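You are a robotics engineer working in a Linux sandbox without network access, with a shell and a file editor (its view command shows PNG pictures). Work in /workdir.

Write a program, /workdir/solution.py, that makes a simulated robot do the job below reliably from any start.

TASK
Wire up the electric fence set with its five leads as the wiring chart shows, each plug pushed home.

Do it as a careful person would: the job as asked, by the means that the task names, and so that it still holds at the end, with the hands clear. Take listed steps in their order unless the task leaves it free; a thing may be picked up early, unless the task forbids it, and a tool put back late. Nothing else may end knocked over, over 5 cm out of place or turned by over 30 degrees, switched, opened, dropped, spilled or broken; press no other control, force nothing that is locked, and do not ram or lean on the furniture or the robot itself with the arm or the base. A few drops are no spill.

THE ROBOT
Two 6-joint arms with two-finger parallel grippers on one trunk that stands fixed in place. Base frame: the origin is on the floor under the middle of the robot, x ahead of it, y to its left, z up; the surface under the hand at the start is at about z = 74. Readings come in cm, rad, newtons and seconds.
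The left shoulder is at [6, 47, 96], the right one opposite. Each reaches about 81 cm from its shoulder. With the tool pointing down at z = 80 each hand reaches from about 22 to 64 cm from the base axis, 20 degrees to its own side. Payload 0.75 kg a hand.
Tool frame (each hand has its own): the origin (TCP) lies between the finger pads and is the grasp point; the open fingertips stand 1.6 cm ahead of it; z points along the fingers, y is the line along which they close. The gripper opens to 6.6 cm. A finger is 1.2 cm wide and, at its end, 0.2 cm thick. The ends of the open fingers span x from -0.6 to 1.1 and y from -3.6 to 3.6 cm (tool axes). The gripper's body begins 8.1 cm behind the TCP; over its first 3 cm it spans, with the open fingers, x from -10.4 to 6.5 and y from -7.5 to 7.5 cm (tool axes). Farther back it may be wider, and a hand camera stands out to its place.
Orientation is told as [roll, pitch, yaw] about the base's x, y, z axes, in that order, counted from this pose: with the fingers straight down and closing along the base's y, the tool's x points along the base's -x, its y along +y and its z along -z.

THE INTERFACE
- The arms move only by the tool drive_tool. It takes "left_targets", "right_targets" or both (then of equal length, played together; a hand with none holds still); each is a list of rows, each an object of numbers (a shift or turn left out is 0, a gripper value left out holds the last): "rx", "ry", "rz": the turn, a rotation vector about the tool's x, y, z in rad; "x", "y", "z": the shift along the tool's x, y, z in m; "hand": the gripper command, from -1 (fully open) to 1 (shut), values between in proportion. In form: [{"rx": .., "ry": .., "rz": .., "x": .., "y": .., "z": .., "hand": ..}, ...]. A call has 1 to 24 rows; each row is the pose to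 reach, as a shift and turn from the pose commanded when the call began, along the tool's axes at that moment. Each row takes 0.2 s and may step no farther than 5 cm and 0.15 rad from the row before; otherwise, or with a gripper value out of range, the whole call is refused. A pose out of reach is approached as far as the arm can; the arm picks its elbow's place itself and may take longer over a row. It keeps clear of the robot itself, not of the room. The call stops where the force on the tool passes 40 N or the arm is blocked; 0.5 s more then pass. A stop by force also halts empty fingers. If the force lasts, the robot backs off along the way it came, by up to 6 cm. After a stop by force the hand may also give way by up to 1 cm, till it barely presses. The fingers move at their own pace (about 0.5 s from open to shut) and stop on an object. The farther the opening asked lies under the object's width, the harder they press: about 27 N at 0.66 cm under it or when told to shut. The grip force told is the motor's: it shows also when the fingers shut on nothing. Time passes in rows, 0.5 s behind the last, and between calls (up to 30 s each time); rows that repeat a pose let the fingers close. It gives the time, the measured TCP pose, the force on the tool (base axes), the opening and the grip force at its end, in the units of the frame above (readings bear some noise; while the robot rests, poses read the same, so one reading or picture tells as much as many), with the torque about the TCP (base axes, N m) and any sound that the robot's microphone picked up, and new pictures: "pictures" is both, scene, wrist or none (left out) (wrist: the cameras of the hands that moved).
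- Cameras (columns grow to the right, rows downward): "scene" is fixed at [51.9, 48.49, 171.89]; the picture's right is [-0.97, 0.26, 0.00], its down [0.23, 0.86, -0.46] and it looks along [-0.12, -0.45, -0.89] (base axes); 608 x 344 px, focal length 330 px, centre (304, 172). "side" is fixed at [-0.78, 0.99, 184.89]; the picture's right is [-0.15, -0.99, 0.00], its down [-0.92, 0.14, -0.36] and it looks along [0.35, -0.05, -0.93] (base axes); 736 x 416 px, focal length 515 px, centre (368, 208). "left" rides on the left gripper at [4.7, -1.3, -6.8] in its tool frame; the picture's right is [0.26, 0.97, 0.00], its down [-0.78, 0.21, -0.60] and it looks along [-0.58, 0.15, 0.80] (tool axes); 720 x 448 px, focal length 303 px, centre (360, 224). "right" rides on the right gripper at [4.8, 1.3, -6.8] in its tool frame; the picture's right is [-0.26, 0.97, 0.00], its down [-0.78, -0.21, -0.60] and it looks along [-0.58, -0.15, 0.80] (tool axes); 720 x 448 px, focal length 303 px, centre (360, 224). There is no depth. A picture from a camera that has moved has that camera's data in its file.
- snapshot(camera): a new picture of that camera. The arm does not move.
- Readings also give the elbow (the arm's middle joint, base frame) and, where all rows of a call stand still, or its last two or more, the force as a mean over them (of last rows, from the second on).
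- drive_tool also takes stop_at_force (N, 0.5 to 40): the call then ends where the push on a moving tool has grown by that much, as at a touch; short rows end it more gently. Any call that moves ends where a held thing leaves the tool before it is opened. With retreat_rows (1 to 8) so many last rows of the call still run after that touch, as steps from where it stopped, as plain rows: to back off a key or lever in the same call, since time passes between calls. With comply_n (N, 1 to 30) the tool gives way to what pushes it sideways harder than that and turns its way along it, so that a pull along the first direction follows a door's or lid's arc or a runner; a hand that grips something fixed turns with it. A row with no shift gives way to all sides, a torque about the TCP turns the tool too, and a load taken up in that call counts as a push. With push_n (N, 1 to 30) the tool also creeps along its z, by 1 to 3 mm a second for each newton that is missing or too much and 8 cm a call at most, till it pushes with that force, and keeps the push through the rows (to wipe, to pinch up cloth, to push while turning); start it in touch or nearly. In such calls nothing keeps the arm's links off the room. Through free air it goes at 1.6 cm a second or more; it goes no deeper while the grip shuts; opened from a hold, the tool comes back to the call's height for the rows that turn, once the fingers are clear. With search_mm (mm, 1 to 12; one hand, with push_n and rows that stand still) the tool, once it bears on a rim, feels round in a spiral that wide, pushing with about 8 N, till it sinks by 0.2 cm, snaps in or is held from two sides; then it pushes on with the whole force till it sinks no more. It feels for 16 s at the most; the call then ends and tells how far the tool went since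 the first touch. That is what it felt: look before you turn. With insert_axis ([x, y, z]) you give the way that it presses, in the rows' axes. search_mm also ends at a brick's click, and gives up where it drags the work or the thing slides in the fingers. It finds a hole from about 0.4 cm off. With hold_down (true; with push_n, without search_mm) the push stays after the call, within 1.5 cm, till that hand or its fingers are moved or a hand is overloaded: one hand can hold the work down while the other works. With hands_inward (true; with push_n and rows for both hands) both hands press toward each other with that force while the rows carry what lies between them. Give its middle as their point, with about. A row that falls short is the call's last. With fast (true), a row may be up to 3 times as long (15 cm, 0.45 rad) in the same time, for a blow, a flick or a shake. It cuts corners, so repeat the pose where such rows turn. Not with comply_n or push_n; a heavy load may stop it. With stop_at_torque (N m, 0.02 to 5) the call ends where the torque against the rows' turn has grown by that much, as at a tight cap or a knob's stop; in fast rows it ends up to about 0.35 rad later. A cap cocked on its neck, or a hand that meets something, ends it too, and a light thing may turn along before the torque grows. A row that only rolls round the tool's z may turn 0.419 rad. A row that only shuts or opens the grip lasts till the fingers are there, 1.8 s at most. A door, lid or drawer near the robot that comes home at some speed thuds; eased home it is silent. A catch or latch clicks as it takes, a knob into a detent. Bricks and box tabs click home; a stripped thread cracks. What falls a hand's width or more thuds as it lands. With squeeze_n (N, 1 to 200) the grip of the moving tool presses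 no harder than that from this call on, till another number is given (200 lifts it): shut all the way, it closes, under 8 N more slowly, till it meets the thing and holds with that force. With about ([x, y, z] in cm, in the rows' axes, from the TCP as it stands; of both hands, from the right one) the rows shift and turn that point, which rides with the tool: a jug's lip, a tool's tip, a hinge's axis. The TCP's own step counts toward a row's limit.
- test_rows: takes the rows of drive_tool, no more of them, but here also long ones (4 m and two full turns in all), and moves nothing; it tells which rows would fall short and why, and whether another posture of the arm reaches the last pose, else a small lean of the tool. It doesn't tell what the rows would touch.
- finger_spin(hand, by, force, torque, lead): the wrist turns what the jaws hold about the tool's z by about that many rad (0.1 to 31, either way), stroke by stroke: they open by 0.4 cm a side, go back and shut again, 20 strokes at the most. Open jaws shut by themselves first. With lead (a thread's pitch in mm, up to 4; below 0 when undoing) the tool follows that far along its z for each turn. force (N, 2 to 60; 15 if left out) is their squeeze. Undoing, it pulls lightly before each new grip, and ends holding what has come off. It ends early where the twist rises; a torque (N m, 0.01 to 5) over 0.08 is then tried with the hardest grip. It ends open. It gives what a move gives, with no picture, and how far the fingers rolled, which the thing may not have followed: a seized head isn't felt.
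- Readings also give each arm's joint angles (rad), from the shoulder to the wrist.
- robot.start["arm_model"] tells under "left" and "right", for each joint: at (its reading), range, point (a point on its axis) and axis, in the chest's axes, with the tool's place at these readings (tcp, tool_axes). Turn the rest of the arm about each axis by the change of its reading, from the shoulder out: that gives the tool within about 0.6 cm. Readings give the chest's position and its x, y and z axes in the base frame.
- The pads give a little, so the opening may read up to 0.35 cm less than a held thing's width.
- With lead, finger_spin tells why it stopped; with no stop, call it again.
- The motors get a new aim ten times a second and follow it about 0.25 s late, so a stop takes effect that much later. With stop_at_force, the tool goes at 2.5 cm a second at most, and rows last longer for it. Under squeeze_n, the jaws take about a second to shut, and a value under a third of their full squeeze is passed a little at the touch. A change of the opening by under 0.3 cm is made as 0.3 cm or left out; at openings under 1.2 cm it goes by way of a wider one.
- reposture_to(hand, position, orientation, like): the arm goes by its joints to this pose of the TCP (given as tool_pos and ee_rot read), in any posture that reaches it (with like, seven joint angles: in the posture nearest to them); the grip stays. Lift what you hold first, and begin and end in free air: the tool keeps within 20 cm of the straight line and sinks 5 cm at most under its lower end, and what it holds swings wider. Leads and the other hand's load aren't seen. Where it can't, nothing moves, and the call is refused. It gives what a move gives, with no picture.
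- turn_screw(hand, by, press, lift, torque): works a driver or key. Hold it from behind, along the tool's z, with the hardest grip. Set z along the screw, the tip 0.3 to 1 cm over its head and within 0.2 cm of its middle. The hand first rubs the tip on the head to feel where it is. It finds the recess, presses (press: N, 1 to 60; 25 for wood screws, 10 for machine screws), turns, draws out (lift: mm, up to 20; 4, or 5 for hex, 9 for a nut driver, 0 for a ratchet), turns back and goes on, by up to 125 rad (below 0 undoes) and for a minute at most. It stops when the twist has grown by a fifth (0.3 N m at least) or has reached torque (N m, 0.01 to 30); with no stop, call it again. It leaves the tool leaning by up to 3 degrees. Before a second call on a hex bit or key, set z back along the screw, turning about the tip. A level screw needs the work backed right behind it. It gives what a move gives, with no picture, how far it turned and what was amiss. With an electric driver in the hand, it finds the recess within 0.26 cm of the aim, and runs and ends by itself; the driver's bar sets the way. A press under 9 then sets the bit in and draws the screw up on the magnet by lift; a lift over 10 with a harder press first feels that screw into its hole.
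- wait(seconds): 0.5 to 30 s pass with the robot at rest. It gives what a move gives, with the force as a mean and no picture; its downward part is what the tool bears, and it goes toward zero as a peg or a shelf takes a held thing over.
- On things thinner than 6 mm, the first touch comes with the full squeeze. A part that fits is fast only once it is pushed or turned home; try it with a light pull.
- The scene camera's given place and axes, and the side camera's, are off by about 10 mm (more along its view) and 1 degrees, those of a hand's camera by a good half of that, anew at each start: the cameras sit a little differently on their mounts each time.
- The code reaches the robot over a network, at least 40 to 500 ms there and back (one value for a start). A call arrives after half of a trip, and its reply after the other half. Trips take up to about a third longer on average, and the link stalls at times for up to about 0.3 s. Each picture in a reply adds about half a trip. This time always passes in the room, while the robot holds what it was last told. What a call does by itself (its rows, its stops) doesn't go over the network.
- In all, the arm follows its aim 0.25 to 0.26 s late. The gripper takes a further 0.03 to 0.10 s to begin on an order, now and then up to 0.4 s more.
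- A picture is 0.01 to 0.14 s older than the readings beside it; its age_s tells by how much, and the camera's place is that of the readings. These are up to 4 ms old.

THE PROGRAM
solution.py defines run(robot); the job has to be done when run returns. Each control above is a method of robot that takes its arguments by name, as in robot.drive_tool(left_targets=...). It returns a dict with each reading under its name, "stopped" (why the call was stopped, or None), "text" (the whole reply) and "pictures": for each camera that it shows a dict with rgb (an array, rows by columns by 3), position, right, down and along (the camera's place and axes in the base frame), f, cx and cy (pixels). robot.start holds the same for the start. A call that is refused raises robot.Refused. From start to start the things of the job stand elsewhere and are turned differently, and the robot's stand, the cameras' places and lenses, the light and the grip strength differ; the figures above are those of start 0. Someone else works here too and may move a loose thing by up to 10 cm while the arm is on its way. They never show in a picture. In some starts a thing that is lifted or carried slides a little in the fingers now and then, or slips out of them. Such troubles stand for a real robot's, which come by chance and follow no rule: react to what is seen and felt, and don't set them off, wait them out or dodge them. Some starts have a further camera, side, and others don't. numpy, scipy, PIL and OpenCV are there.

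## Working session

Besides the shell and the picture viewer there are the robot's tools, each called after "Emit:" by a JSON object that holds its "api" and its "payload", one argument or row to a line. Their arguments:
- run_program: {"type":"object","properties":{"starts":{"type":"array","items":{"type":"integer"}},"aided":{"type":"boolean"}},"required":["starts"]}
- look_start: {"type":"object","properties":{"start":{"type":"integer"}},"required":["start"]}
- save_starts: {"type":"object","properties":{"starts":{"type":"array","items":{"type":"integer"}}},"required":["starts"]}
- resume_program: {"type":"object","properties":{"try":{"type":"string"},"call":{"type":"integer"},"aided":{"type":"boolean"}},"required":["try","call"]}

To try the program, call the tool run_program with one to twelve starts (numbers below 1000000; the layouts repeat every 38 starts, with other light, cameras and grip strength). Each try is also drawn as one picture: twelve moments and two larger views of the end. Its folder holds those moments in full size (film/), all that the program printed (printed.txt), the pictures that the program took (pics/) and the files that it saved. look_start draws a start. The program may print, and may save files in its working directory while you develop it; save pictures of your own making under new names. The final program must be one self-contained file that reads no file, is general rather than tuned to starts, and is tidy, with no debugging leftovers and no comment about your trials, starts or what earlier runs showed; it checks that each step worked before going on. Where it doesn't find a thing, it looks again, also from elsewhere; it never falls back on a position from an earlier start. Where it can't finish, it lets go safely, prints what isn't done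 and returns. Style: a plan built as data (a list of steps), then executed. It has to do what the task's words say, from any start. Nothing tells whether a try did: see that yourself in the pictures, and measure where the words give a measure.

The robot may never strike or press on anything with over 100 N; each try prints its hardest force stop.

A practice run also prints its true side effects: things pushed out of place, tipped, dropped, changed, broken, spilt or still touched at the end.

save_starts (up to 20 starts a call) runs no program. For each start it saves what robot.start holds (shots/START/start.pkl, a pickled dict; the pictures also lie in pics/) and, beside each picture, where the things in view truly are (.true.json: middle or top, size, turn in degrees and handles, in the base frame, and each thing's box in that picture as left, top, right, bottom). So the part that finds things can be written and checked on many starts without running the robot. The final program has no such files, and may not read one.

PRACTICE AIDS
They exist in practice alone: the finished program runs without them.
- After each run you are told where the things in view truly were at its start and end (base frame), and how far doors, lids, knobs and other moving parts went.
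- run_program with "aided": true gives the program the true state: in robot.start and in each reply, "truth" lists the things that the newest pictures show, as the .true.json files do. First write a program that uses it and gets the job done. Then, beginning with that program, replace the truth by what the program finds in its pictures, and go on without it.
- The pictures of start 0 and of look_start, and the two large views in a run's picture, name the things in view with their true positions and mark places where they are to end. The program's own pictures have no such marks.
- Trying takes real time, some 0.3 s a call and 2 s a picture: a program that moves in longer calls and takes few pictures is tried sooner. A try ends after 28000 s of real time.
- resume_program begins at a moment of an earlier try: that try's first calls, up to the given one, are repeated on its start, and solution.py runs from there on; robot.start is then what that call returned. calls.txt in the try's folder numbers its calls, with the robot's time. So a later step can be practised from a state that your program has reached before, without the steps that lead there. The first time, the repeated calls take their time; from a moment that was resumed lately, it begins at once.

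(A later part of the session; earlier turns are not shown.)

View /workdir/dev/t.png

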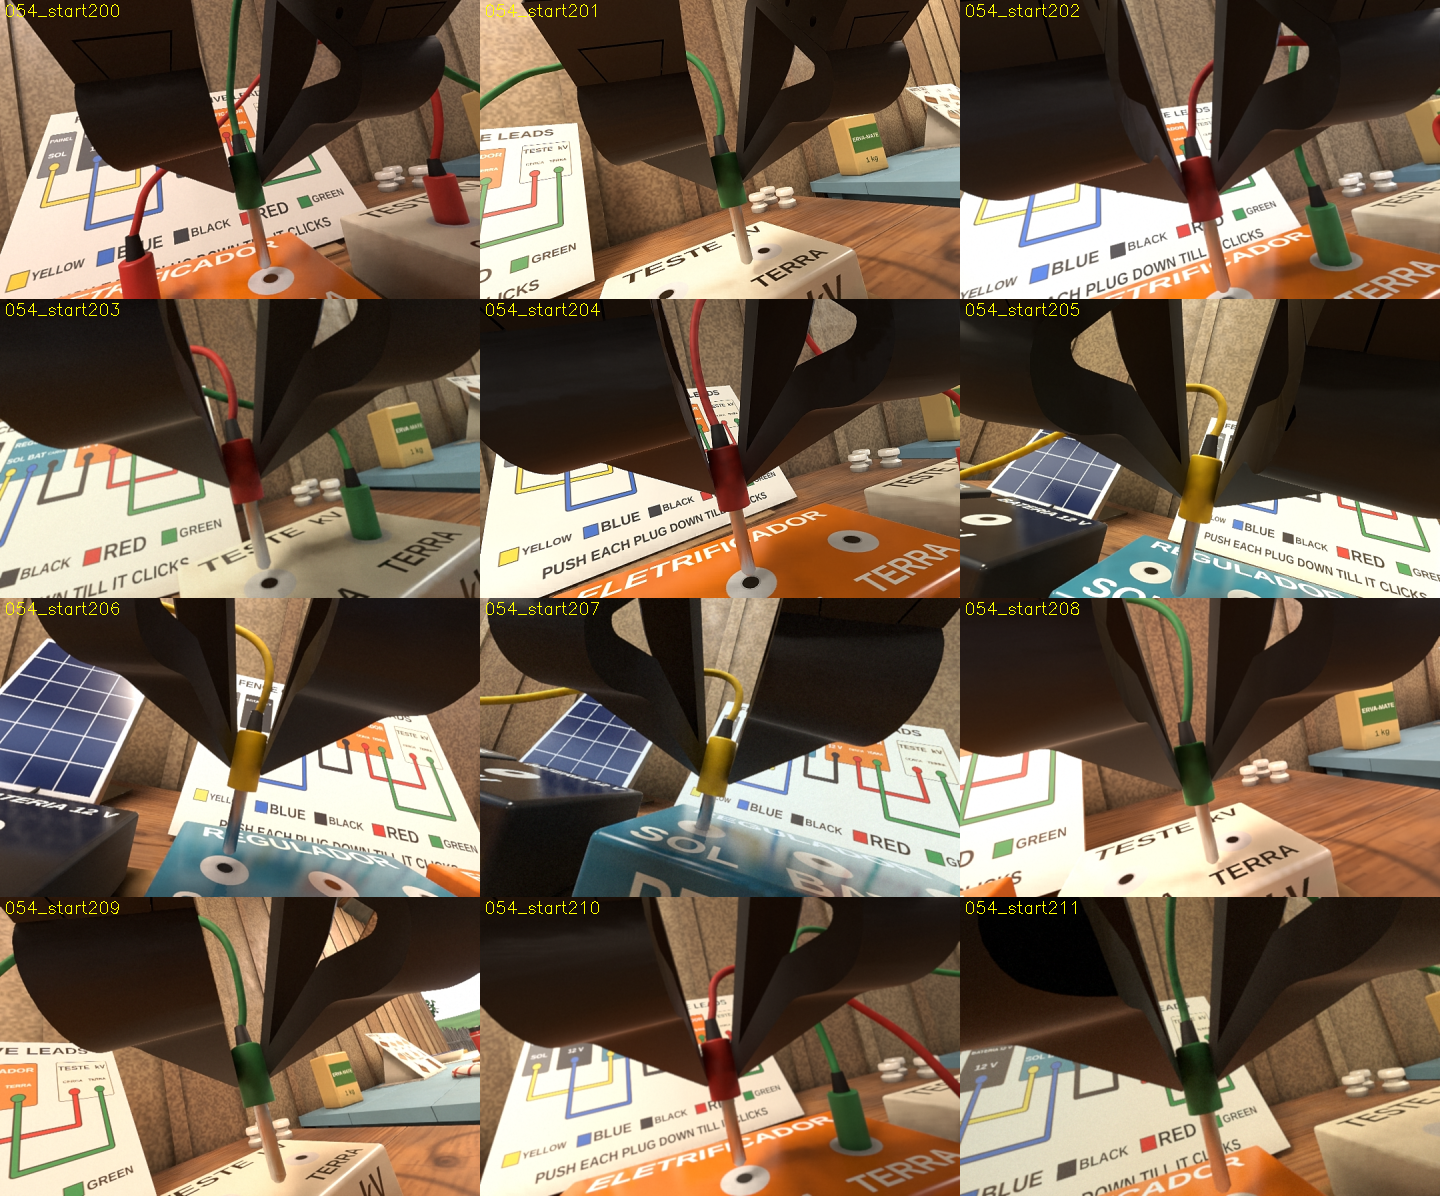

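Emit:
{"api": "run_program", "payload": {
  "starts": [228,229,231,233,235,252,254,255,256,257,258,259],
  "aided": false
}}

```text
start 228: the program ran to its end; ended at 1052 s after 668 calls; force stops 0; side effects: none; picture: runs/055_start228/film.png
truly, at the start (base frame, cm): yellow lead middle [39.0, 19.0, 74.3]; yellow jack plug middle [41.3, 36.5, 74.7], turned 172.0 degrees; yellow jack plug middle [36.7, 1.5, 74.7], turned 172.0 degrees; blue lead middle [43.2, 21.0, 74.3]; blue jack plug middle [45.6, 38.7, 74.7], turned 174.0 degrees; blue jack plug middle [42.0, 3.4, 74.7], turned 174.0 degrees; black lead middle [29.2, -7.1, 74.3]; black jack plug middle [29.1, 7.1, 74.7], turned -180.0 degrees; black jack plug middle [29.3, -21.3, 74.7], turned -180.0 degrees; red lead middle [25.7, -21.3, 74.3]; red jack plug middle [22.8, -3.8, 74.7], turned -171.0 degrees; red jack plug middle [28.6, -38.7, 74.7], turned -171.0 degrees; green lead middle [42.4, -37.1, 74.3]; green jack plug middle [42.1, -19.4, 74.7], turned -179.0 degrees; green jack plug middle [42.7, -54.8, 74.7], turned -179.0 degrees
truly, at the end (base frame, cm): yellow lead middle [49.5, 17.4, 88.1]; yellow jack plug middle [50.0, 27.5, 80.5], turned -22.0 degrees; yellow jack plug middle [50.0, 6.2, 80.5], turned 98.0 degrees; blue lead middle [50.9, 8.3, 89.6]; blue jack plug middle [50.0, 17.0, 80.5], turned -82.0 degrees; blue jack plug middle [50.0, 1.0, 80.5], turned -8.0 degrees; black lead middle [51.6, -8.5, 88.5]; black jack plug middle [50.0, -4.2, 80.5], turned -79.0 degrees; black jack plug middle [50.0, -13.3, 80.5], turned 112.0 degrees; red lead middle [49.5, -26.9, 89.1]; red jack plug middle [50.0, -20.0, 80.5], turned -35.0 degrees; red jack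 plug middle [50.0, -36.5, 80.5], turned 89.0 degrees; green lead middle [50.7, -32.8, 89.0]; green jack plug middle [50.0, -25.7, 80.5], turned -8.0 degrees; green jack plug middle [50.0, -42.5, 80.5], turned 85.0 degrees
The blue plug in BATERIA 12 V is home.
The blue plug in REGULADOR BAT is home.
The green plug in TESTE TERRA is home.
The green plug in ELETRIFICADOR TERRA is home.
The yellow plug in REGULADOR SOL is home.
The yellow plug in PAINEL SOL is home.
The black plug in REGULADOR CARGA is home.
The black plug in ELETRIFICADOR 12 V is home.
The red plug in TESTE CERCA is home.
The red plug in ELETRIFICADOR CERCA is home.

start 229: the program ran to its end; ended at 1372 s after 630 calls; force stops 0; side effects: none; picture: runs/055_start229/film.png
truly, at the start (base frame, cm): yellow lead middle [40.0, 24.3, 74.3]; yellow jack plug middle [43.1, 41.8, 74.7], turned 170.0 degrees; yellow jack plug middle [36.9, 6.9, 74.7], turned 170.0 degrees; blue lead middle [31.0, 11.4, 74.3]; blue jack plug middle [32.7, 29.0, 74.7], turned 174.0 degrees; blue jack plug middle [29.2, -6.2, 74.7], turned 174.0 degrees; black lead middle [25.8, 1.8, 74.3]; black jack plug middle [27.8, 15.9, 74.7], turned 172.0 degrees; black jack plug middle [23.7, -12.2, 74.7], turned 172.0 degrees; red lead middle [32.0, -22.1, 74.3]; red jack plug middle [33.5, -4.5, 74.7], turned 175.0 degrees; red jack plug middle [30.6, -39.8, 74.7], turned 175.0 degrees; green lead middle [38.7, -27.8, 74.3]; green jack plug middle [40.4, -10.2, 74.7], turned 174.0 degrees; green jack plug middle [37.0, -45.4, 74.7], turned 174.0 degrees; wiring chart middle [73.0, -3.3, 87.4], turned -96.0 degrees
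truly, at the end (base frame, cm): yellow lead middle [51.2, 22.4, 88.0]; yellow jack plug middle [50.0, 32.5, 80.5], turned -20.0 degrees; yellow jack plug middle [50.0, 11.2, 80.5], turned 95.0 degrees; blue lead middle [52.8, 15.2, 88.2]; blue jack plug middle [50.0, 22.0, 80.5], turned -39.0 degrees; blue jack plug middle [50.0, 6.0, 80.5], turned 85.0 degrees; black lead middle [51.3, -3.9, 88.7]; black jack plug middle [50.0, 0.8, 80.5], turned -95.0 degrees; black jack plug middle [50.0, -8.3, 80.5], turned 68.0 degrees; red lead middle [51.4, -24.2, 89.5]; red jack plug middle [50.0, -15.0, 80.5], turned -81.0 degrees; red jack plug middle [50.0, -31.5, 80.5], turned 23.0 degrees; green lead middle [50.9, -27.7, 88.8]; green jack plug middle [50.0, -20.7, 80.5], turned -8.0 degrees; green jack plug middle [50.0, -37.5, 80.5], turned 91.0 degrees
The yellow plug in REGULADOR SOL is home.
The yellow plug in PAINEL SOL is home.
The green plug in TESTE TERRA is home.
The green plug in ELETRIFICADOR TERRA is home.
The red plug in ELETRIFICADOR CERCA is home.
The red plug in TESTE CERCA is home.
The blue plug in REGULADOR BAT is home.
The blue plug in BATERIA 12 V is home.
The black plug in REGULADOR CARGA is home.
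The black plug in ELETRIFICADOR 12 V is home.

start 231: the program ran to its end; ended at 1215 s after 729 calls; force stops 0; side effects: none; picture: runs/055_start231/film.png
truly, at the start (base frame, cm): yellow lead middle [38.8, 17.5, 74.3]; yellow jack plug middle [40.5, 35.1, 74.7], turned 174.0 degrees; yellow jack plug middle [37.1, -0.1, 74.7], turned 174.0 degrees; blue lead middle [22.7, 7.0, 74.3]; blue jack plug middle [23.0, 24.7, 74.7], turned 179.0 degrees; blue jack plug middle [22.5, -10.7, 74.7], turned 179.0 degrees; black lead middle [28.0, -18.4, 74.3]; black jack plug middle [29.6, -4.2, 74.7], turned 174.0 degrees; black jack plug middle [26.5, -32.5, 74.7], turned 174.0 degrees; red lead middle [32.7, -25.1, 74.3]; red jack plug middle [33.6, -7.4, 74.7], turned 177.0 degrees; red jack plug middle [31.9, -42.8, 74.7], turned 177.0 degrees; green lead middle [38.4, -34.5, 74.3]; green jack plug middle [36.2, -17.0, 74.7], turned -173.0 degrees; green jack plug middle [40.7, -52.1, 74.7], turned -173.0 degrees; wiring chart middle [71.8, -23.0, 87.4], turned -99.0 degrees
truly, at the end (base frame, cm): yellow lead middle [51.0, 17.4, 88.2]; yellow jack plug middle [50.0, 27.5, 80.5], turned -29.0 degrees; yellow jack plug middle [50.0, 6.2, 80.5], turned 95.0 degrees; blue lead middle [49.2, 8.5, 89.7]; blue jack plug middle [50.0, 17.0, 80.5], turned -73.0 degrees; blue jack plug middle [50.0, 1.0, 80.5], turned -10.0 degrees; black lead middle [52.0, -7.4, 87.0]; black jack plug middle [50.0, -4.2, 80.5], turned -63.0 degrees; black jack plug middle [50.0, -13.3, 80.5], turned 79.0 degrees; red lead middle [51.6, -28.8, 89.5]; red jack plug middle [50.0, -20.0, 80.5], turned -81.0 degrees; red jack plug middle [50.0, -36.5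, 80.5], turned 33.0 degrees; green lead middle [51.6, -34.8, 89.3]; green jack plug middle [50.0, -25.7, 80.5], turned -84.0 degrees; green jack plug middle [50.0, -42.5, 80.5], turned 49.0 degrees
The yellow plug in REGULADOR SOL is home.
The yellow plug in PAINEL SOL is home.
The green plug in ELETRIFICADOR TERRA is home.
Could not plug in the green lead's second end: the green plug does not sit well in the fingers.
The green plug in TESTE TERRA is home.
The red plug in ELETRIFICADOR CERCA is home.
The red plug in TESTE CERCA is home.
The black plug in ELETRIFICADOR 12 V is home.
The black plug in REGULADOR CARGA is home.
The blue plug in BATERIA 12 V is home.
The blue plug in REGULADOR BAT is home.

start 233: the program ran to its end; ended at 1057 s after 643 calls; force stops 0; side effects: none; picture: runs/055_start233/film.png
truly, at the start (base frame, cm): yellow lead middle [38.7, 13.8, 74.3]; yellow jack plug middle [36.4, 31.4, 74.7], turned -172.0 degrees; yellow jack plug middle [41.1, -3.7, 74.7], turned -172.0 degrees; blue lead middle [31.5, 10.0, 74.3]; blue jack plug middle [29.5, 27.5, 74.7], turned -174.0 degrees; blue jack plug middle [33.4, -7.6, 74.7], turned -174.0 degrees; black lead middle [25.9, -21.3, 74.3]; black jack plug middle [27.4, -7.2, 74.7], turned 174.0 degrees; black jack plug middle [24.5, -35.4, 74.7], turned 174.0 degrees; red lead middle [27.7, -35.4, 74.3]; red jack plug middle [32.1, -18.2, 74.7], turned 166.0 degrees; red jack plug middle [23.4, -52.5, 74.7], turned 166.0 degrees; green lead middle [40.6, -34.2, 74.3]; green jack plug middle [40.5, -16.5, 74.7], turned 180.0 degrees; green jack plug middle [40.6, -51.9, 74.7], turned 180.0 degrees; wiring chart middle [73.3, -25.0, 87.4], turned -84.0 degrees
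truly, at the end (base frame, cm): yellow lead middle [51.0, 11.6, 88.5]; yellow jack plug middle [50.0, 22.5, 80.5], turned -94.0 degrees; yellow jack plug middle [50.0, 1.2, 80.5], turned 28.0 degrees; blue lead middle [50.3, 5.4, 89.1]; blue jack plug middle [50.0, 12.0, 80.5], turned -20.0 degrees; blue jack plug middle [50.0, -4.0, 80.5], turned 71.0 degrees; black lead middle [52.2, -13.4, 88.0]; black jack plug middle [50.0, -9.2, 80.5], turned -80.0 degrees; black jack plug middle [50.0, -18.3, 80.5], turned 109.0 degrees; red lead middle [51.3, -33.8, 89.7]; red jack plug middle [50.0, -25.0, 80.5], turned -82.0 degrees; red jack plug middle [50.0, -41.5, 80.5], turned 32.0 degrees; green lead middle [51.2, -39.6, 89.5]; green jack plug middle [50.0, -30.7, 80.5], turned -100.0 degrees; green jack plug middle [50.0, -47.5, 80.5], turned 36.0 degrees
The green plug in ELETRIFICADOR TERRA is home.
The green plug in TESTE TERRA is home.
The yellow plug in PAINEL SOL is home.
The yellow plug in REGULADOR SOL is home.
The blue plug in REGULADOR BAT is home.
The blue plug in BATERIA 12 V is home.
The red plug in ELETRIFICADOR CERCA is home.
The red plug in TESTE CERCA is home.
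The black plug in REGULADOR CARGA is home.
The black plug in ELETRIFICADOR 12 V is home.

start 235: the program ran to its end; ended at 1207 s after 691 calls; force stops 0; side effects: none; picture: runs/055_start235/film.png
truly, at the start (base frame, cm): yellow lead middle [51.5, 10.8, 74.3]; yellow jack plug middle [51.7, 28.5, 74.7], turned 179.0 degrees; yellow jack plug middle [51.2, -6.9, 74.7], turned 179.0 degrees; blue lead middle [44.8, 11.8, 74.3]; blue jack plug middle [46.7, 29.4, 74.7], turned 174.0 degrees; blue jack plug middle [42.8, -5.8, 74.7], turned 174.0 degrees; black lead middle [35.8, -20.8, 74.3]; black jack plug middle [37.2, -6.6, 74.7], turned 174.0 degrees; black jack plug middle [34.4, -34.9, 74.7], turned 174.0 degrees; red lead middle [40.5, -34.9, 74.3]; red jack plug middle [43.7, -17.4, 74.7], turned 170.0 degrees; red jack plug middle [37.3, -52.3, 74.7], turned 170.0 degrees; green lead middle [46.2, -39.2, 74.3]; green jack plug middle [50.4, -22.0, 74.7], turned 166.0 degrees; green jack plug middle [42.1, -56.4, 74.7], turned 166.0 degrees
truly, at the end (base frame, cm): yellow lead middle [61.0, 11.0, 88.5]; yellow jack plug middle [60.0, 22.5, 80.5], turned -88.0 degrees; yellow jack plug middle [60.0, 1.2, 80.5], turned 14.0 degrees; blue lead middle [61.5, 5.0, 88.5]; blue jack plug middle [60.0, 12.0, 80.5], turned -87.0 degrees; blue jack plug middle [60.0, -4.0, 80.5], turned 26.0 degrees; black lead middle [62.0, -13.4, 88.3]; black jack plug middle [60.0, -9.2, 80.5], turned -85.0 degrees; black jack plug middle [60.0, -18.3, 80.5], turned 108.0 degrees; red lead middle [61.2, -33.7, 89.7]; red jack plug middle [60.0, -25.0, 80.5], turned -97.0 degrees; red jack plug middle [60.0, -41.5, 80.5], turned 33.0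 degrees; green lead middle [61.3, -39.5, 89.6]; green jack plug middle [60.0, -30.7, 80.5], turned -101.0 degrees; green jack plug middle [60.0, -47.5, 80.5], turned 65.0 degrees
The yellow plug in PAINEL SOL is home.
The yellow plug in REGULADOR SOL is home.
The green plug in ELETRIFICADOR TERRA is home.
The green plug in TESTE TERRA is home.
The blue plug in BATERIA 12 V is home.
Could not plug in the blue lead's second end: the blue plug does not sit well in the fingers.
The blue plug in REGULADOR BAT is home.
The red plug in ELETRIFICADOR CERCA is home.
The red plug in TESTE CERCA is home.
The black plug in REGULADOR CARGA is home.
The black plug in ELETRIFICADOR 12 V is home.

start 252: the program ran to its end; ended at 1294 s after 665 calls; force stops 0; side effects: none; picture: runs/055_start252/film.png
truly, at the start (base frame, cm): yellow lead middle [40.6, 16.6, 74.3]; yellow jack plug middle [41.5, 34.3, 74.7], turned 177.0 degrees; yellow jack plug middle [39.8, -1.1, 74.7], turned 177.0 degrees; blue lead middle [34.0, 13.1, 74.3]; blue jack plug middle [33.6, 30.8, 74.7], turned -179.0 degrees; blue jack plug middle [34.4, -4.6, 74.7], turned -179.0 degrees; black lead middle [23.9, -10.5, 74.3]; black jack plug middle [24.1, 3.7, 74.7], turned 179.0 degrees; black jack plug middle [23.8, -24.7, 74.7], turned 179.0 degrees; red lead middle [32.1, -31.4, 74.3]; red jack plug middle [31.4, -13.7, 74.7], turned -178.0 degrees; red jack plug middle [32.9, -49.1, 74.7], turned -178.0 degrees; green lead middle [40.9, -37.1, 74.3]; green jack plug middle [40.5, -19.4, 74.7], turned -179.0 degrees; green jack plug middle [41.2, -54.8, 74.7], turned -179.0 degrees; wiring chart middle [70.5, -9.6, 87.4], turned -96.0 degrees
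truly, at the end (base frame, cm): yellow lead middle [50.4, 17.4, 88.2]; yellow jack plug middle [50.0, 27.5, 80.5], turned -21.0 degrees; yellow jack plug middle [50.0, 6.2, 80.5], turned 96.0 degrees; blue lead middle [50.4, 10.4, 89.2]; blue jack plug middle [50.0, 17.0, 80.5], turned -25.0 degrees; blue jack plug middle [50.0, 1.0, 80.5], turned 78.0 degrees; black lead middle [50.9, -8.9, 88.7]; black jack plug middle [50.0, -4.2, 80.5], turned -83.0 degrees; black jack plug middle [50.0, -13.3, 80.5], turned 58.0 degrees; red lead middle [51.7, -29.5, 84.9]; red jack plug middle [50.0, -20.0, 80.5], turned -82.0 degrees; red jack plug middle [50.0, -36.5, 80.5], turned 28.0 degrees; green lead middle [51.6, -33.0, 88.6]; green jack plug middle [50.0, -25.7, 80.5], turned 7.0 degrees; green jack plug middle [50.0, -42.5, 80.5], turned 71.0 degrees
The green plug in TESTE TERRA is home.
The green plug in ELETRIFICADOR TERRA is home.
The yellow plug in REGULADOR SOL is home.
The yellow plug in PAINEL SOL is home.
The blue plug in REGULADOR BAT is home.
The blue plug in BATERIA 12 V is home.
The red plug in ELETRIFICADOR CERCA is home.
The red plug in TESTE CERCA is home.
The black plug in REGULADOR CARGA is home.
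The black plug in ELETRIFICADOR 12 V is home.

start 254: the program ran to its end; ended at 1086 s after 639 calls; force stops 0; side effects: none; picture: runs/055_start254/film.png
truly, at the start (base frame, cm): yellow lead middle [43.2, 17.7, 74.3]; yellow jack plug middle [43.9, 35.4, 74.7], turned 178.0 degrees; yellow jack plug middle [42.6, 0.0, 74.7], turned 178.0 degrees; blue lead middle [28.4, 11.3, 74.3]; blue jack plug middle [27.5, 28.9, 74.7], turned -177.0 degrees; blue jack plug middle [29.3, -6.4, 74.7], turned -177.0 degrees; black lead middle [32.1, -13.9, 74.3]; black jack plug middle [34.9, 0.0, 74.7], turned 168.0 degrees; black jack plug middle [29.2, -27.8, 74.7], turned 168.0 degrees; red lead middle [37.9, -34.2, 74.3]; red jack plug middle [39.3, -16.5, 74.7], turned 176.0 degrees; red jack plug middle [36.6, -51.8, 74.7], turned 176.0 degrees; green lead middle [43.0, -26.7, 74.3]; green jack plug middle [43.5, -9.0, 74.7], turned 178.0 degrees; green jack plug middle [42.4, -44.4, 74.7], turned 178.0 degrees
truly, at the end (base frame, cm): yellow lead middle [55.6, 17.4, 88.3]; yellow jack plug middle [55.0, 27.5, 80.5], turned -34.0 degrees; yellow jack plug middle [55.0, 6.2, 80.5], turned 96.0 degrees; blue lead middle [54.9, 10.7, 88.9]; blue jack plug middle [55.0, 17.0, 80.5], turned -47.0 degrees; blue jack plug middle [55.0, 1.0, 80.5], turned 77.0 degrees; black lead middle [56.6, -8.7, 88.5]; black jack plug middle [55.0, -4.2, 80.5], turned -80.0 degrees; black jack plug middle [55.0, -13.3, 80.5], turned 91.0 degrees; red lead middle [56.2, -29.4, 84.4]; red jack plug middle [55.0, -20.0, 80.5], turned -81.0 degrees; red jack plug middle [55.0, -36.5, 80.5], turned 18.0 degrees; green lead middle [55.5, -32.9, 89.1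]; green jack plug middle [55.0, -25.7, 80.5], turned -9.0 degrees; green jack plug middle [55.0, -42.5, 80.5], turned 84.0 degrees
The yellow plug in REGULADOR SOL is home.
The yellow plug in PAINEL SOL is home.
The green plug in TESTE TERRA is home.
The green plug in ELETRIFICADOR TERRA is home.
The red plug in ELETRIFICADOR CERCA is home.
The red plug in TESTE CERCA is home.
The black plug in REGULADOR CARGA is home.
The black plug in ELETRIFICADOR 12 V is home.
The blue plug in REGULADOR BAT is home.
The blue plug in BATERIA 12 V is home.

start 255: the program ran to its end; ended at 1408 s after 772 calls; force stops 0; side effects: none; picture: runs/055_start255/film.png
truly, at the start (base frame, cm): yellow lead middle [41.2, 14.0, 74.3]; yellow jack plug middle [42.0, 31.7, 74.7], turned 177.0 degrees; yellow jack plug middle [40.3, -3.6, 74.7], turned 177.0 degrees; blue lead middle [28.4, 13.6, 74.3]; blue jack plug middle [24.2, 30.7, 74.7], turned -166.0 degrees; blue jack plug middle [32.5, -3.7, 74.7], turned -166.0 degrees; black lead middle [25.7, -12.8, 74.3]; black jack plug middle [23.2, 1.2, 74.7], turned -170.0 degrees; black jack plug middle [28.3, -26.7, 74.7], turned -170.0 degrees; red lead middle [28.9, -30.0, 74.3]; red jack plug middle [31.0, -12.4, 74.7], turned 173.0 degrees; red jack plug middle [26.8, -47.5, 74.7], turned 173.0 degrees; green lead middle [35.2, -33.7, 74.3]; green jack plug middle [34.5, -16.0, 74.7], turned -178.0 degrees; green jack plug middle [35.9, -51.4, 74.7], turned -178.0 degrees
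truly, at the end (base frame, cm): yellow lead middle [50.7, 17.4, 88.1]; yellow jack plug middle [50.0, 27.5, 80.5], turned -21.0 degrees; yellow jack plug middle [50.0, 6.2, 80.5], turned 96.0 degrees; blue lead middle [51.3, 10.3, 89.0]; blue jack plug middle [50.0, 17.0, 80.5], turned -20.0 degrees; blue jack plug middle [50.0, 1.0, 80.5], turned 77.0 degrees; black lead middle [51.9, -7.4, 87.0]; black jack plug middle [50.0, -4.2, 80.5], turned -46.0 degrees; black jack plug middle [50.0, -13.3, 80.5], turned 74.0 degrees; red lead middle [50.2, -26.9, 89.2]; red jack plug middle [50.0, -20.0, 80.5], turned -37.0 degrees; red jack plug middle [50.0, -36.5, 80.5], turned 80.0 degrees; green lead middle [52.9, -34.5, 88.8]; green jack plug middle [50.0, -25.7, 80.5], turned -83.0 degrees; green jack plug middle [50.0, -42.5, 80.5], turned 47.0 degrees
The yellow plug in REGULADOR SOL is home.
Could not plug in the yellow lead's second end: the yellow plug does not sit well in the fingers.
The yellow plug in PAINEL SOL is home.
The green plug in ELETRIFICADOR TERRA is home.
Could not plug in the green lead's second end: the green plug does not sit well in the fingers.
The green plug in TESTE TERRA is home.
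The red plug in TESTE CERCA is home.
The red plug in ELETRIFICADOR CERCA is home.
The blue plug in REGULADOR BAT is home.
The blue plug in BATERIA 12 V is home.
The black plug in ELETRIFICADOR 12 V is home.
The black plug in REGULADOR CARGA is home.

start 256: the program ran to its end; ended at 1120 s after 702 calls; force stops 0; side effects: none; picture: runs/055_start256/film.png
truly, at the start (base frame, cm): yellow lead middle [39.3, 20.8, 74.3]; yellow jack plug middle [40.3, 38.5, 74.7], turned 177.0 degrees; yellow jack plug middle [38.3, 3.1, 74.7], turned 177.0 degrees; blue lead middle [34.5, 25.3, 74.3]; blue jack plug middle [36.0, 42.9, 74.7], turned 175.0 degrees; blue jack plug middle [32.8, 7.6, 74.7], turned 175.0 degrees; black lead middle [29.0, 2.1, 74.3]; black jack plug middle [28.7, 16.3, 74.7], turned -178.0 degrees; black jack plug middle [29.3, -12.1, 74.7], turned -178.0 degrees; red lead middle [28.3, -21.1, 74.3]; red jack plug middle [31.3, -3.6, 74.7], turned 173.0 degrees; red jack plug middle [25.1, -38.5, 74.7], turned 170.0 degrees; green lead middle [36.8, -28.6, 74.3]; green jack plug middle [37.6, -11.0, 74.7], turned 177.0 degrees; green jack plug middle [36.0, -46.3, 74.7], turned 177.0 degrees
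truly, at the end (base frame, cm): yellow lead middle [50.7, 21.6, 88.6]; yellow jack plug middle [50.0, 32.5, 80.5], turned -90.0 degrees; yellow jack plug middle [50.0, 11.2, 80.5], turned 26.0 degrees; blue lead middle [50.5, 15.3, 89.1]; blue jack plug middle [50.0, 22.0, 80.5], turned -37.0 degrees; blue jack plug middle [50.0, 6.0, 80.5], turned 85.0 degrees; black lead middle [47.6, -3.0, 86.4]; black jack plug middle [50.0, 0.8, 80.5], turned -71.0 degrees; black jack plug middle [50.0, -8.3, 80.5], turned 93.0 degrees; red lead middle [49.3, -22.9, 89.5]; red jack plug middle [50.0, -15.0, 80.5], turned 76.0 degrees; red jack plug middle [50.0, -31.5, 80.5], turned -107.0 degrees; green lead middle [50.0, -27.9, 89.3]; green jack plug middle [50.0, -20.7, 80.5], turned -15.0 degrees; green jack plug middle [50.0, -37.5, 80.5], turned 83.0 degrees
The yellow plug in PAINEL SOL is home.
The yellow plug in REGULADOR SOL is home.
The green plug in TESTE TERRA is home.
The green plug in ELETRIFICADOR TERRA is home.
The blue plug in REGULADOR BAT is home.
The blue plug in BATERIA 12 V is home.
The black plug in ELETRIFICADOR 12 V is home.
Could not plug in the black lead's second end: the black plug does not sit well in the fingers.
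The black plug in REGULADOR CARGA is home.
The red plug in TESTE CERCA is home.
The red plug in ELETRIFICADOR CERCA is home.

start 257: the program ran to its end; ended at 1128 s after 699 calls; force stops 0; side effects: none; picture: runs/055_start257/film.png
truly, at the start (base frame, cm): yellow lead middle [46.2, 19.4, 74.3]; yellow jack plug middle [47.7, 37.1, 74.7], turned 175.0 degrees; yellow jack plug middle [44.7, 1.8, 74.7], turned 175.0 degrees; blue lead middle [34.5, 17.7, 74.3]; blue jack plug middle [29.4, 34.6, 74.7], turned -163.0 degrees; blue jack plug middle [39.7, 0.7, 74.7], turned -163.0 degrees; black lead middle [32.6, -10.9, 74.3]; black jack plug middle [32.2, 3.3, 74.7], turned -178.0 degrees; black jack plug middle [33.0, -25.1, 74.7], turned -178.0 degrees; red lead middle [36.1, -31.6, 74.3]; red jack plug middle [34.1, -14.0, 74.7], turned -173.0 degrees; red jack plug middle [38.2, -49.2, 74.7], turned -173.0 degrees; green lead middle [47.2, -37.2, 74.3]; green jack plug middle [47.4, -19.5, 74.7], turned 180.0 degrees; green jack plug middle [47.1, -54.9, 74.7], turned 179.0 degrees; wiring chart middle [74.4, -1.2, 87.4], turned -85.0 degrees
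truly, at the end (base frame, cm): yellow lead middle [54.4, 17.3, 88.0]; yellow jack plug middle [55.0, 27.5, 80.5], turned 0.0 degrees; yellow jack plug middle [55.0, 6.2, 80.5], turned 96.0 degrees; blue lead middle [55.2, 10.4, 89.1]; blue jack plug middle [55.0, 17.0, 80.5], turned -30.0 degrees; blue jack plug middle [55.0, 1.0, 80.5], turned 67.0 degrees; black lead middle [56.5, -8.7, 88.5]; black jack plug middle [55.0, -4.2, 80.5], turned -78.0 degrees; black jack plug middle [55.0, -13.3, 80.5], turned 61.0 degrees; red lead middle [58.1, -28.7, 87.9]; red jack plug middle [55.0, -20.0, 80.5], turned -79.0 degrees; red jack plug middle [55.0, -36.5, 80.5], turned 20.0 degrees; green lead middle [55.7, -32.5, 88.2]; green jack plug middle [55.0, -25.7, 80.5], turned -9.0 degrees; green jack plug middle [55.0, -42.5, 80.5], turned 83.0 degrees
The green plug in TESTE TERRA is home.
The green plug in ELETRIFICADOR TERRA is home.
The yellow plug in REGULADOR SOL is home.
The yellow plug in PAINEL SOL is home.
The red plug in ELETRIFICADOR CERCA is home.
The red plug in TESTE CERCA is home.
The blue plug in REGULADOR BAT is home.
The blue plug in BATERIA 12 V is home.
The black plug in REGULADOR CARGA is home.
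The black plug in ELETRIFICADOR 12 V is home.

start 258: the program ran to its end; ended at 1031 s after 646 calls; force stops 0; side effects: none; picture: runs/055_start258/film.png
truly, at the start (base frame, cm): yellow lead middle [39.6, 18.1, 74.3]; yellow jack plug middle [39.0, 35.8, 74.7], turned -178.0 degrees; yellow jack plug middle [40.1, 0.5, 74.7], turned -178.0 degrees; blue lead middle [30.0, 14.8, 74.3]; blue jack plug middle [29.5, 32.5, 74.7], turned -179.0 degrees; blue jack plug middle [30.4, -2.9, 74.7], turned -179.0 degrees; black lead middle [28.6, -3.3, 74.3]; black jack plug middle [28.0, 10.9, 74.7], turned -178.0 degrees; black jack plug middle [29.1, -17.5, 74.7], turned -178.0 degrees; red lead middle [35.3, -31.7, 74.3]; red jack plug middle [35.2, -14.0, 74.7], turned -180.0 degrees; red jack plug middle [35.4, -49.4, 74.7], turned -180.0 degrees; green lead middle [39.3, -28.7, 74.3]; green jack plug middle [40.1, -11.0, 74.7], turned 177.0 degrees; green jack plug middle [38.6, -46.4, 74.7], turned 177.0 degrees; wiring chart middle [73.5, -3.7, 87.4], turned -83.0 degrees
truly, at the end (base frame, cm): yellow lead middle [50.9, 16.5, 88.6]; yellow jack plug middle [50.0, 27.5, 80.5], turned -93.0 degrees; yellow jack plug middle [50.0, 6.2, 80.5], turned 28.0 degrees; blue lead middle [50.0, 10.5, 89.1]; blue jack plug middle [50.0, 17.0, 80.5], turned -45.0 degrees; blue jack plug middle [50.0, 1.0, 80.5], turned 91.0 degrees; black lead middle [51.6, -8.6, 88.5]; black jack plug middle [50.0, -4.2, 80.5], turned -81.0 degrees; black jack plug middle [50.0, -13.3, 80.5], turned 92.0 degrees; red lead middle [52.1, -29.7, 85.5]; red jack plug middle [50.0, -20.0, 80.5], turned -80.0 degrees; red jack plug middle [50.0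, -36.5, 80.5], turned 6.0 degrees; green lead middle [51.3, -32.8, 89.0]; green jack plug middle [50.0, -25.7, 80.5], turned -26.0 degrees; green jack plug middle [50.0, -42.5, 80.5], turned 87.0 degrees
The yellow plug in PAINEL SOL is home.
The yellow plug in REGULADOR SOL is home.
The green plug in TESTE TERRA is home.
The green plug in ELETRIFICADOR TERRA is home.
The red plug in ELETRIFICADOR CERCA is home.
The red plug in TESTE CERCA is home.
The blue plug in REGULADOR BAT is home.
The blue plug in BATERIA 12 V is home.
The black plug in REGULADOR CARGA is home.
The black plug in ELETRIFICADOR 12 V is home.

start 259: the program ran to its end; ended at 1096 s after 642 calls; force stops 0; side effects: none; picture: runs/055_start259/film.png
truly, at the start (base frame, cm): yellow lead middle [45.4, 20.8, 74.3]; yellow jack plug middle [42.4, 38.0, 74.7], turned -167.0 degrees; yellow jack plug middle [45.7, 3.2, 74.7], turned 178.0 degrees; blue lead middle [43.7, 23.5, 74.4]; blue jack plug middle [47.4, 40.4, 74.7], turned 176.0 degrees; blue jack plug middle [38.0, 6.9, 74.7], turned 164.0 degrees; black lead middle [30.7, -3.7, 74.3]; black jack plug middle [32.3, 10.4, 74.7], turned 173.0 degrees; black jack plug middle [29.1, -17.8, 74.7], turned 173.0 degrees; red lead middle [33.3, -25.4, 74.3]; red jack plug middle [35.9, -7.9, 74.7], turned 172.0 degrees; red jack plug middle [30.8, -43.0, 74.7], turned 172.0 degrees; green lead middle [44.7, -24.9, 74.3]; green jack plug middle [45.2, -7.2, 74.7], turned 178.0 degrees; green jack plug middle [44.2, -42.6, 74.7], turned 178.0 degrees; wiring chart middle [73.6, -18.0, 87.4], turned -87.0 degrees
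truly, at the end (base frame, cm): yellow lead middle [55.0, 22.4, 88.3]; yellow jack plug middle [55.0, 32.5, 80.5], turned -39.0 degrees; yellow jack plug middle [55.0, 11.2, 80.5], turned 99.0 degrees; blue lead middle [56.4, 15.4, 89.0]; blue jack plug middle [55.0, 22.0, 80.5], turned -19.0 degrees; blue jack plug middle [55.0, 6.0, 80.5], turned 83.0 degrees; black lead middle [53.7, -2.6, 87.3]; black jack plug middle [55.0, 0.8, 80.5], turned -39.0 degrees; black jack plug middle [55.0, -8.3, 80.5], turned 78.0 degrees; red lead middle [56.5, -24.7, 84.1]; red jack plug middle [55.0, -15.0, 80.5], turned -77.0 degrees; red jack plug middle [55.0, -31.5, 80.5], turned 23.0 degrees; green lead middle [55.4, -27.8, 89.1]; green jack plug middle [55.0, -20.7, 80.5], turned -28.0 degrees; green jack plug middle [55.0, -37.5, 80.5], turned 87.0 degrees
The green plug in TESTE TERRA is home.
The green plug in ELETRIFICADOR TERRA is home.
The blue plug in REGULADOR BAT is home.
The blue plug in BATERIA 12 V is home.
The yellow plug in REGULADOR SOL is home.
The yellow plug in PAINEL SOL is home.
The red plug in ELETRIFICADOR CERCA is home.
The red plug in TESTE CERCA is home.
The black plug in ELETRIFICADOR 12 V is home.
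The black plug in REGULADOR CARGA is home.
```

```bash
cd /workdir; cmp solution.py src/final_054.py && cmp solution.py runs/055_start259/solution.py && echo same; cat runs/05[45]_*/printed.txt | grep -c "is home"; grep -l "Could not" runs/05[45]_*/printed.txt | wc -l; cat runs/05[45]_*/printed.txt | grep -v "is home" | sed 's/.*: //; s/the [a-z]* plug does/the plug does/' | sort | uniq -c; grep -n "#" solution.py | cut -c1-130 | grep -v -- "-----" | awk -F'#' '{print $2}' | head -50
```

```text
same
240
9
      9 the plug does not sit well in the fingers.
      1 the plug has shifted in the fingers.
 The wrist is kept bent to one side, since the arm cannot be steered through a straight wrist.
 how far friction holds a joint back
 N m for each rad that it is held back
 tool z and x of a fingertip
 heights
 x
 The sockets from the robot's left to its right: name, distance along the row, and the warmth
 (red less blue, over their sum) of the box that carries it.
 only for keeping clear of it till it has been seen
 how far the cord reaches between the boots without pulling
 of joints and camera
 the slants at which a loose plug is looked for
 hue and its tolerance in degrees, and the least saturation
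 the upward force in N that tells a touch from the joints' friction
 also a fit or a path with no solution
 how many snaps were heard during this arm's moves
 the commanded posture
 The tool's pose is told more finely than the joints are.
 where a plug's axis is to cross the fingers
 how far behind the plug's front it is to cross them
 a free line of sight
 the cost of what cannot be done
 rails
 motor
 camera
 roots of the fingers
 wrist
 Limits for a hold from which a plug can be seen and pushed home: the angle between fingers and
 plug in degrees; how far behind its front it crosses them, and at which z; the x of its tip.
 the sockets with a plug in them
 the robot's stand
 chart and solar panel
 the board
 the boxes
 the merit from which a sighting counts as a plug
 the cost of turning a plug in the fingers before it is taken to its socket
 how deep a pin slides into its hole at the least before it has to be pushed
 The looks at a socket, the second closer: how far off it may be, and the standpoints of the
 pin's tip to try (before it, beside it, above it).
 N, as the arm reads them
 the widest gap that may seem to be left under a plug that is home
 where the loose plugs were last seen
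 less for a cord under another
 how often an arm has set out for a socket
 moving
 finding things
 colours tell it more surely
 choosing
 the cord would cross itself
 a folded cord keeps a kink
```

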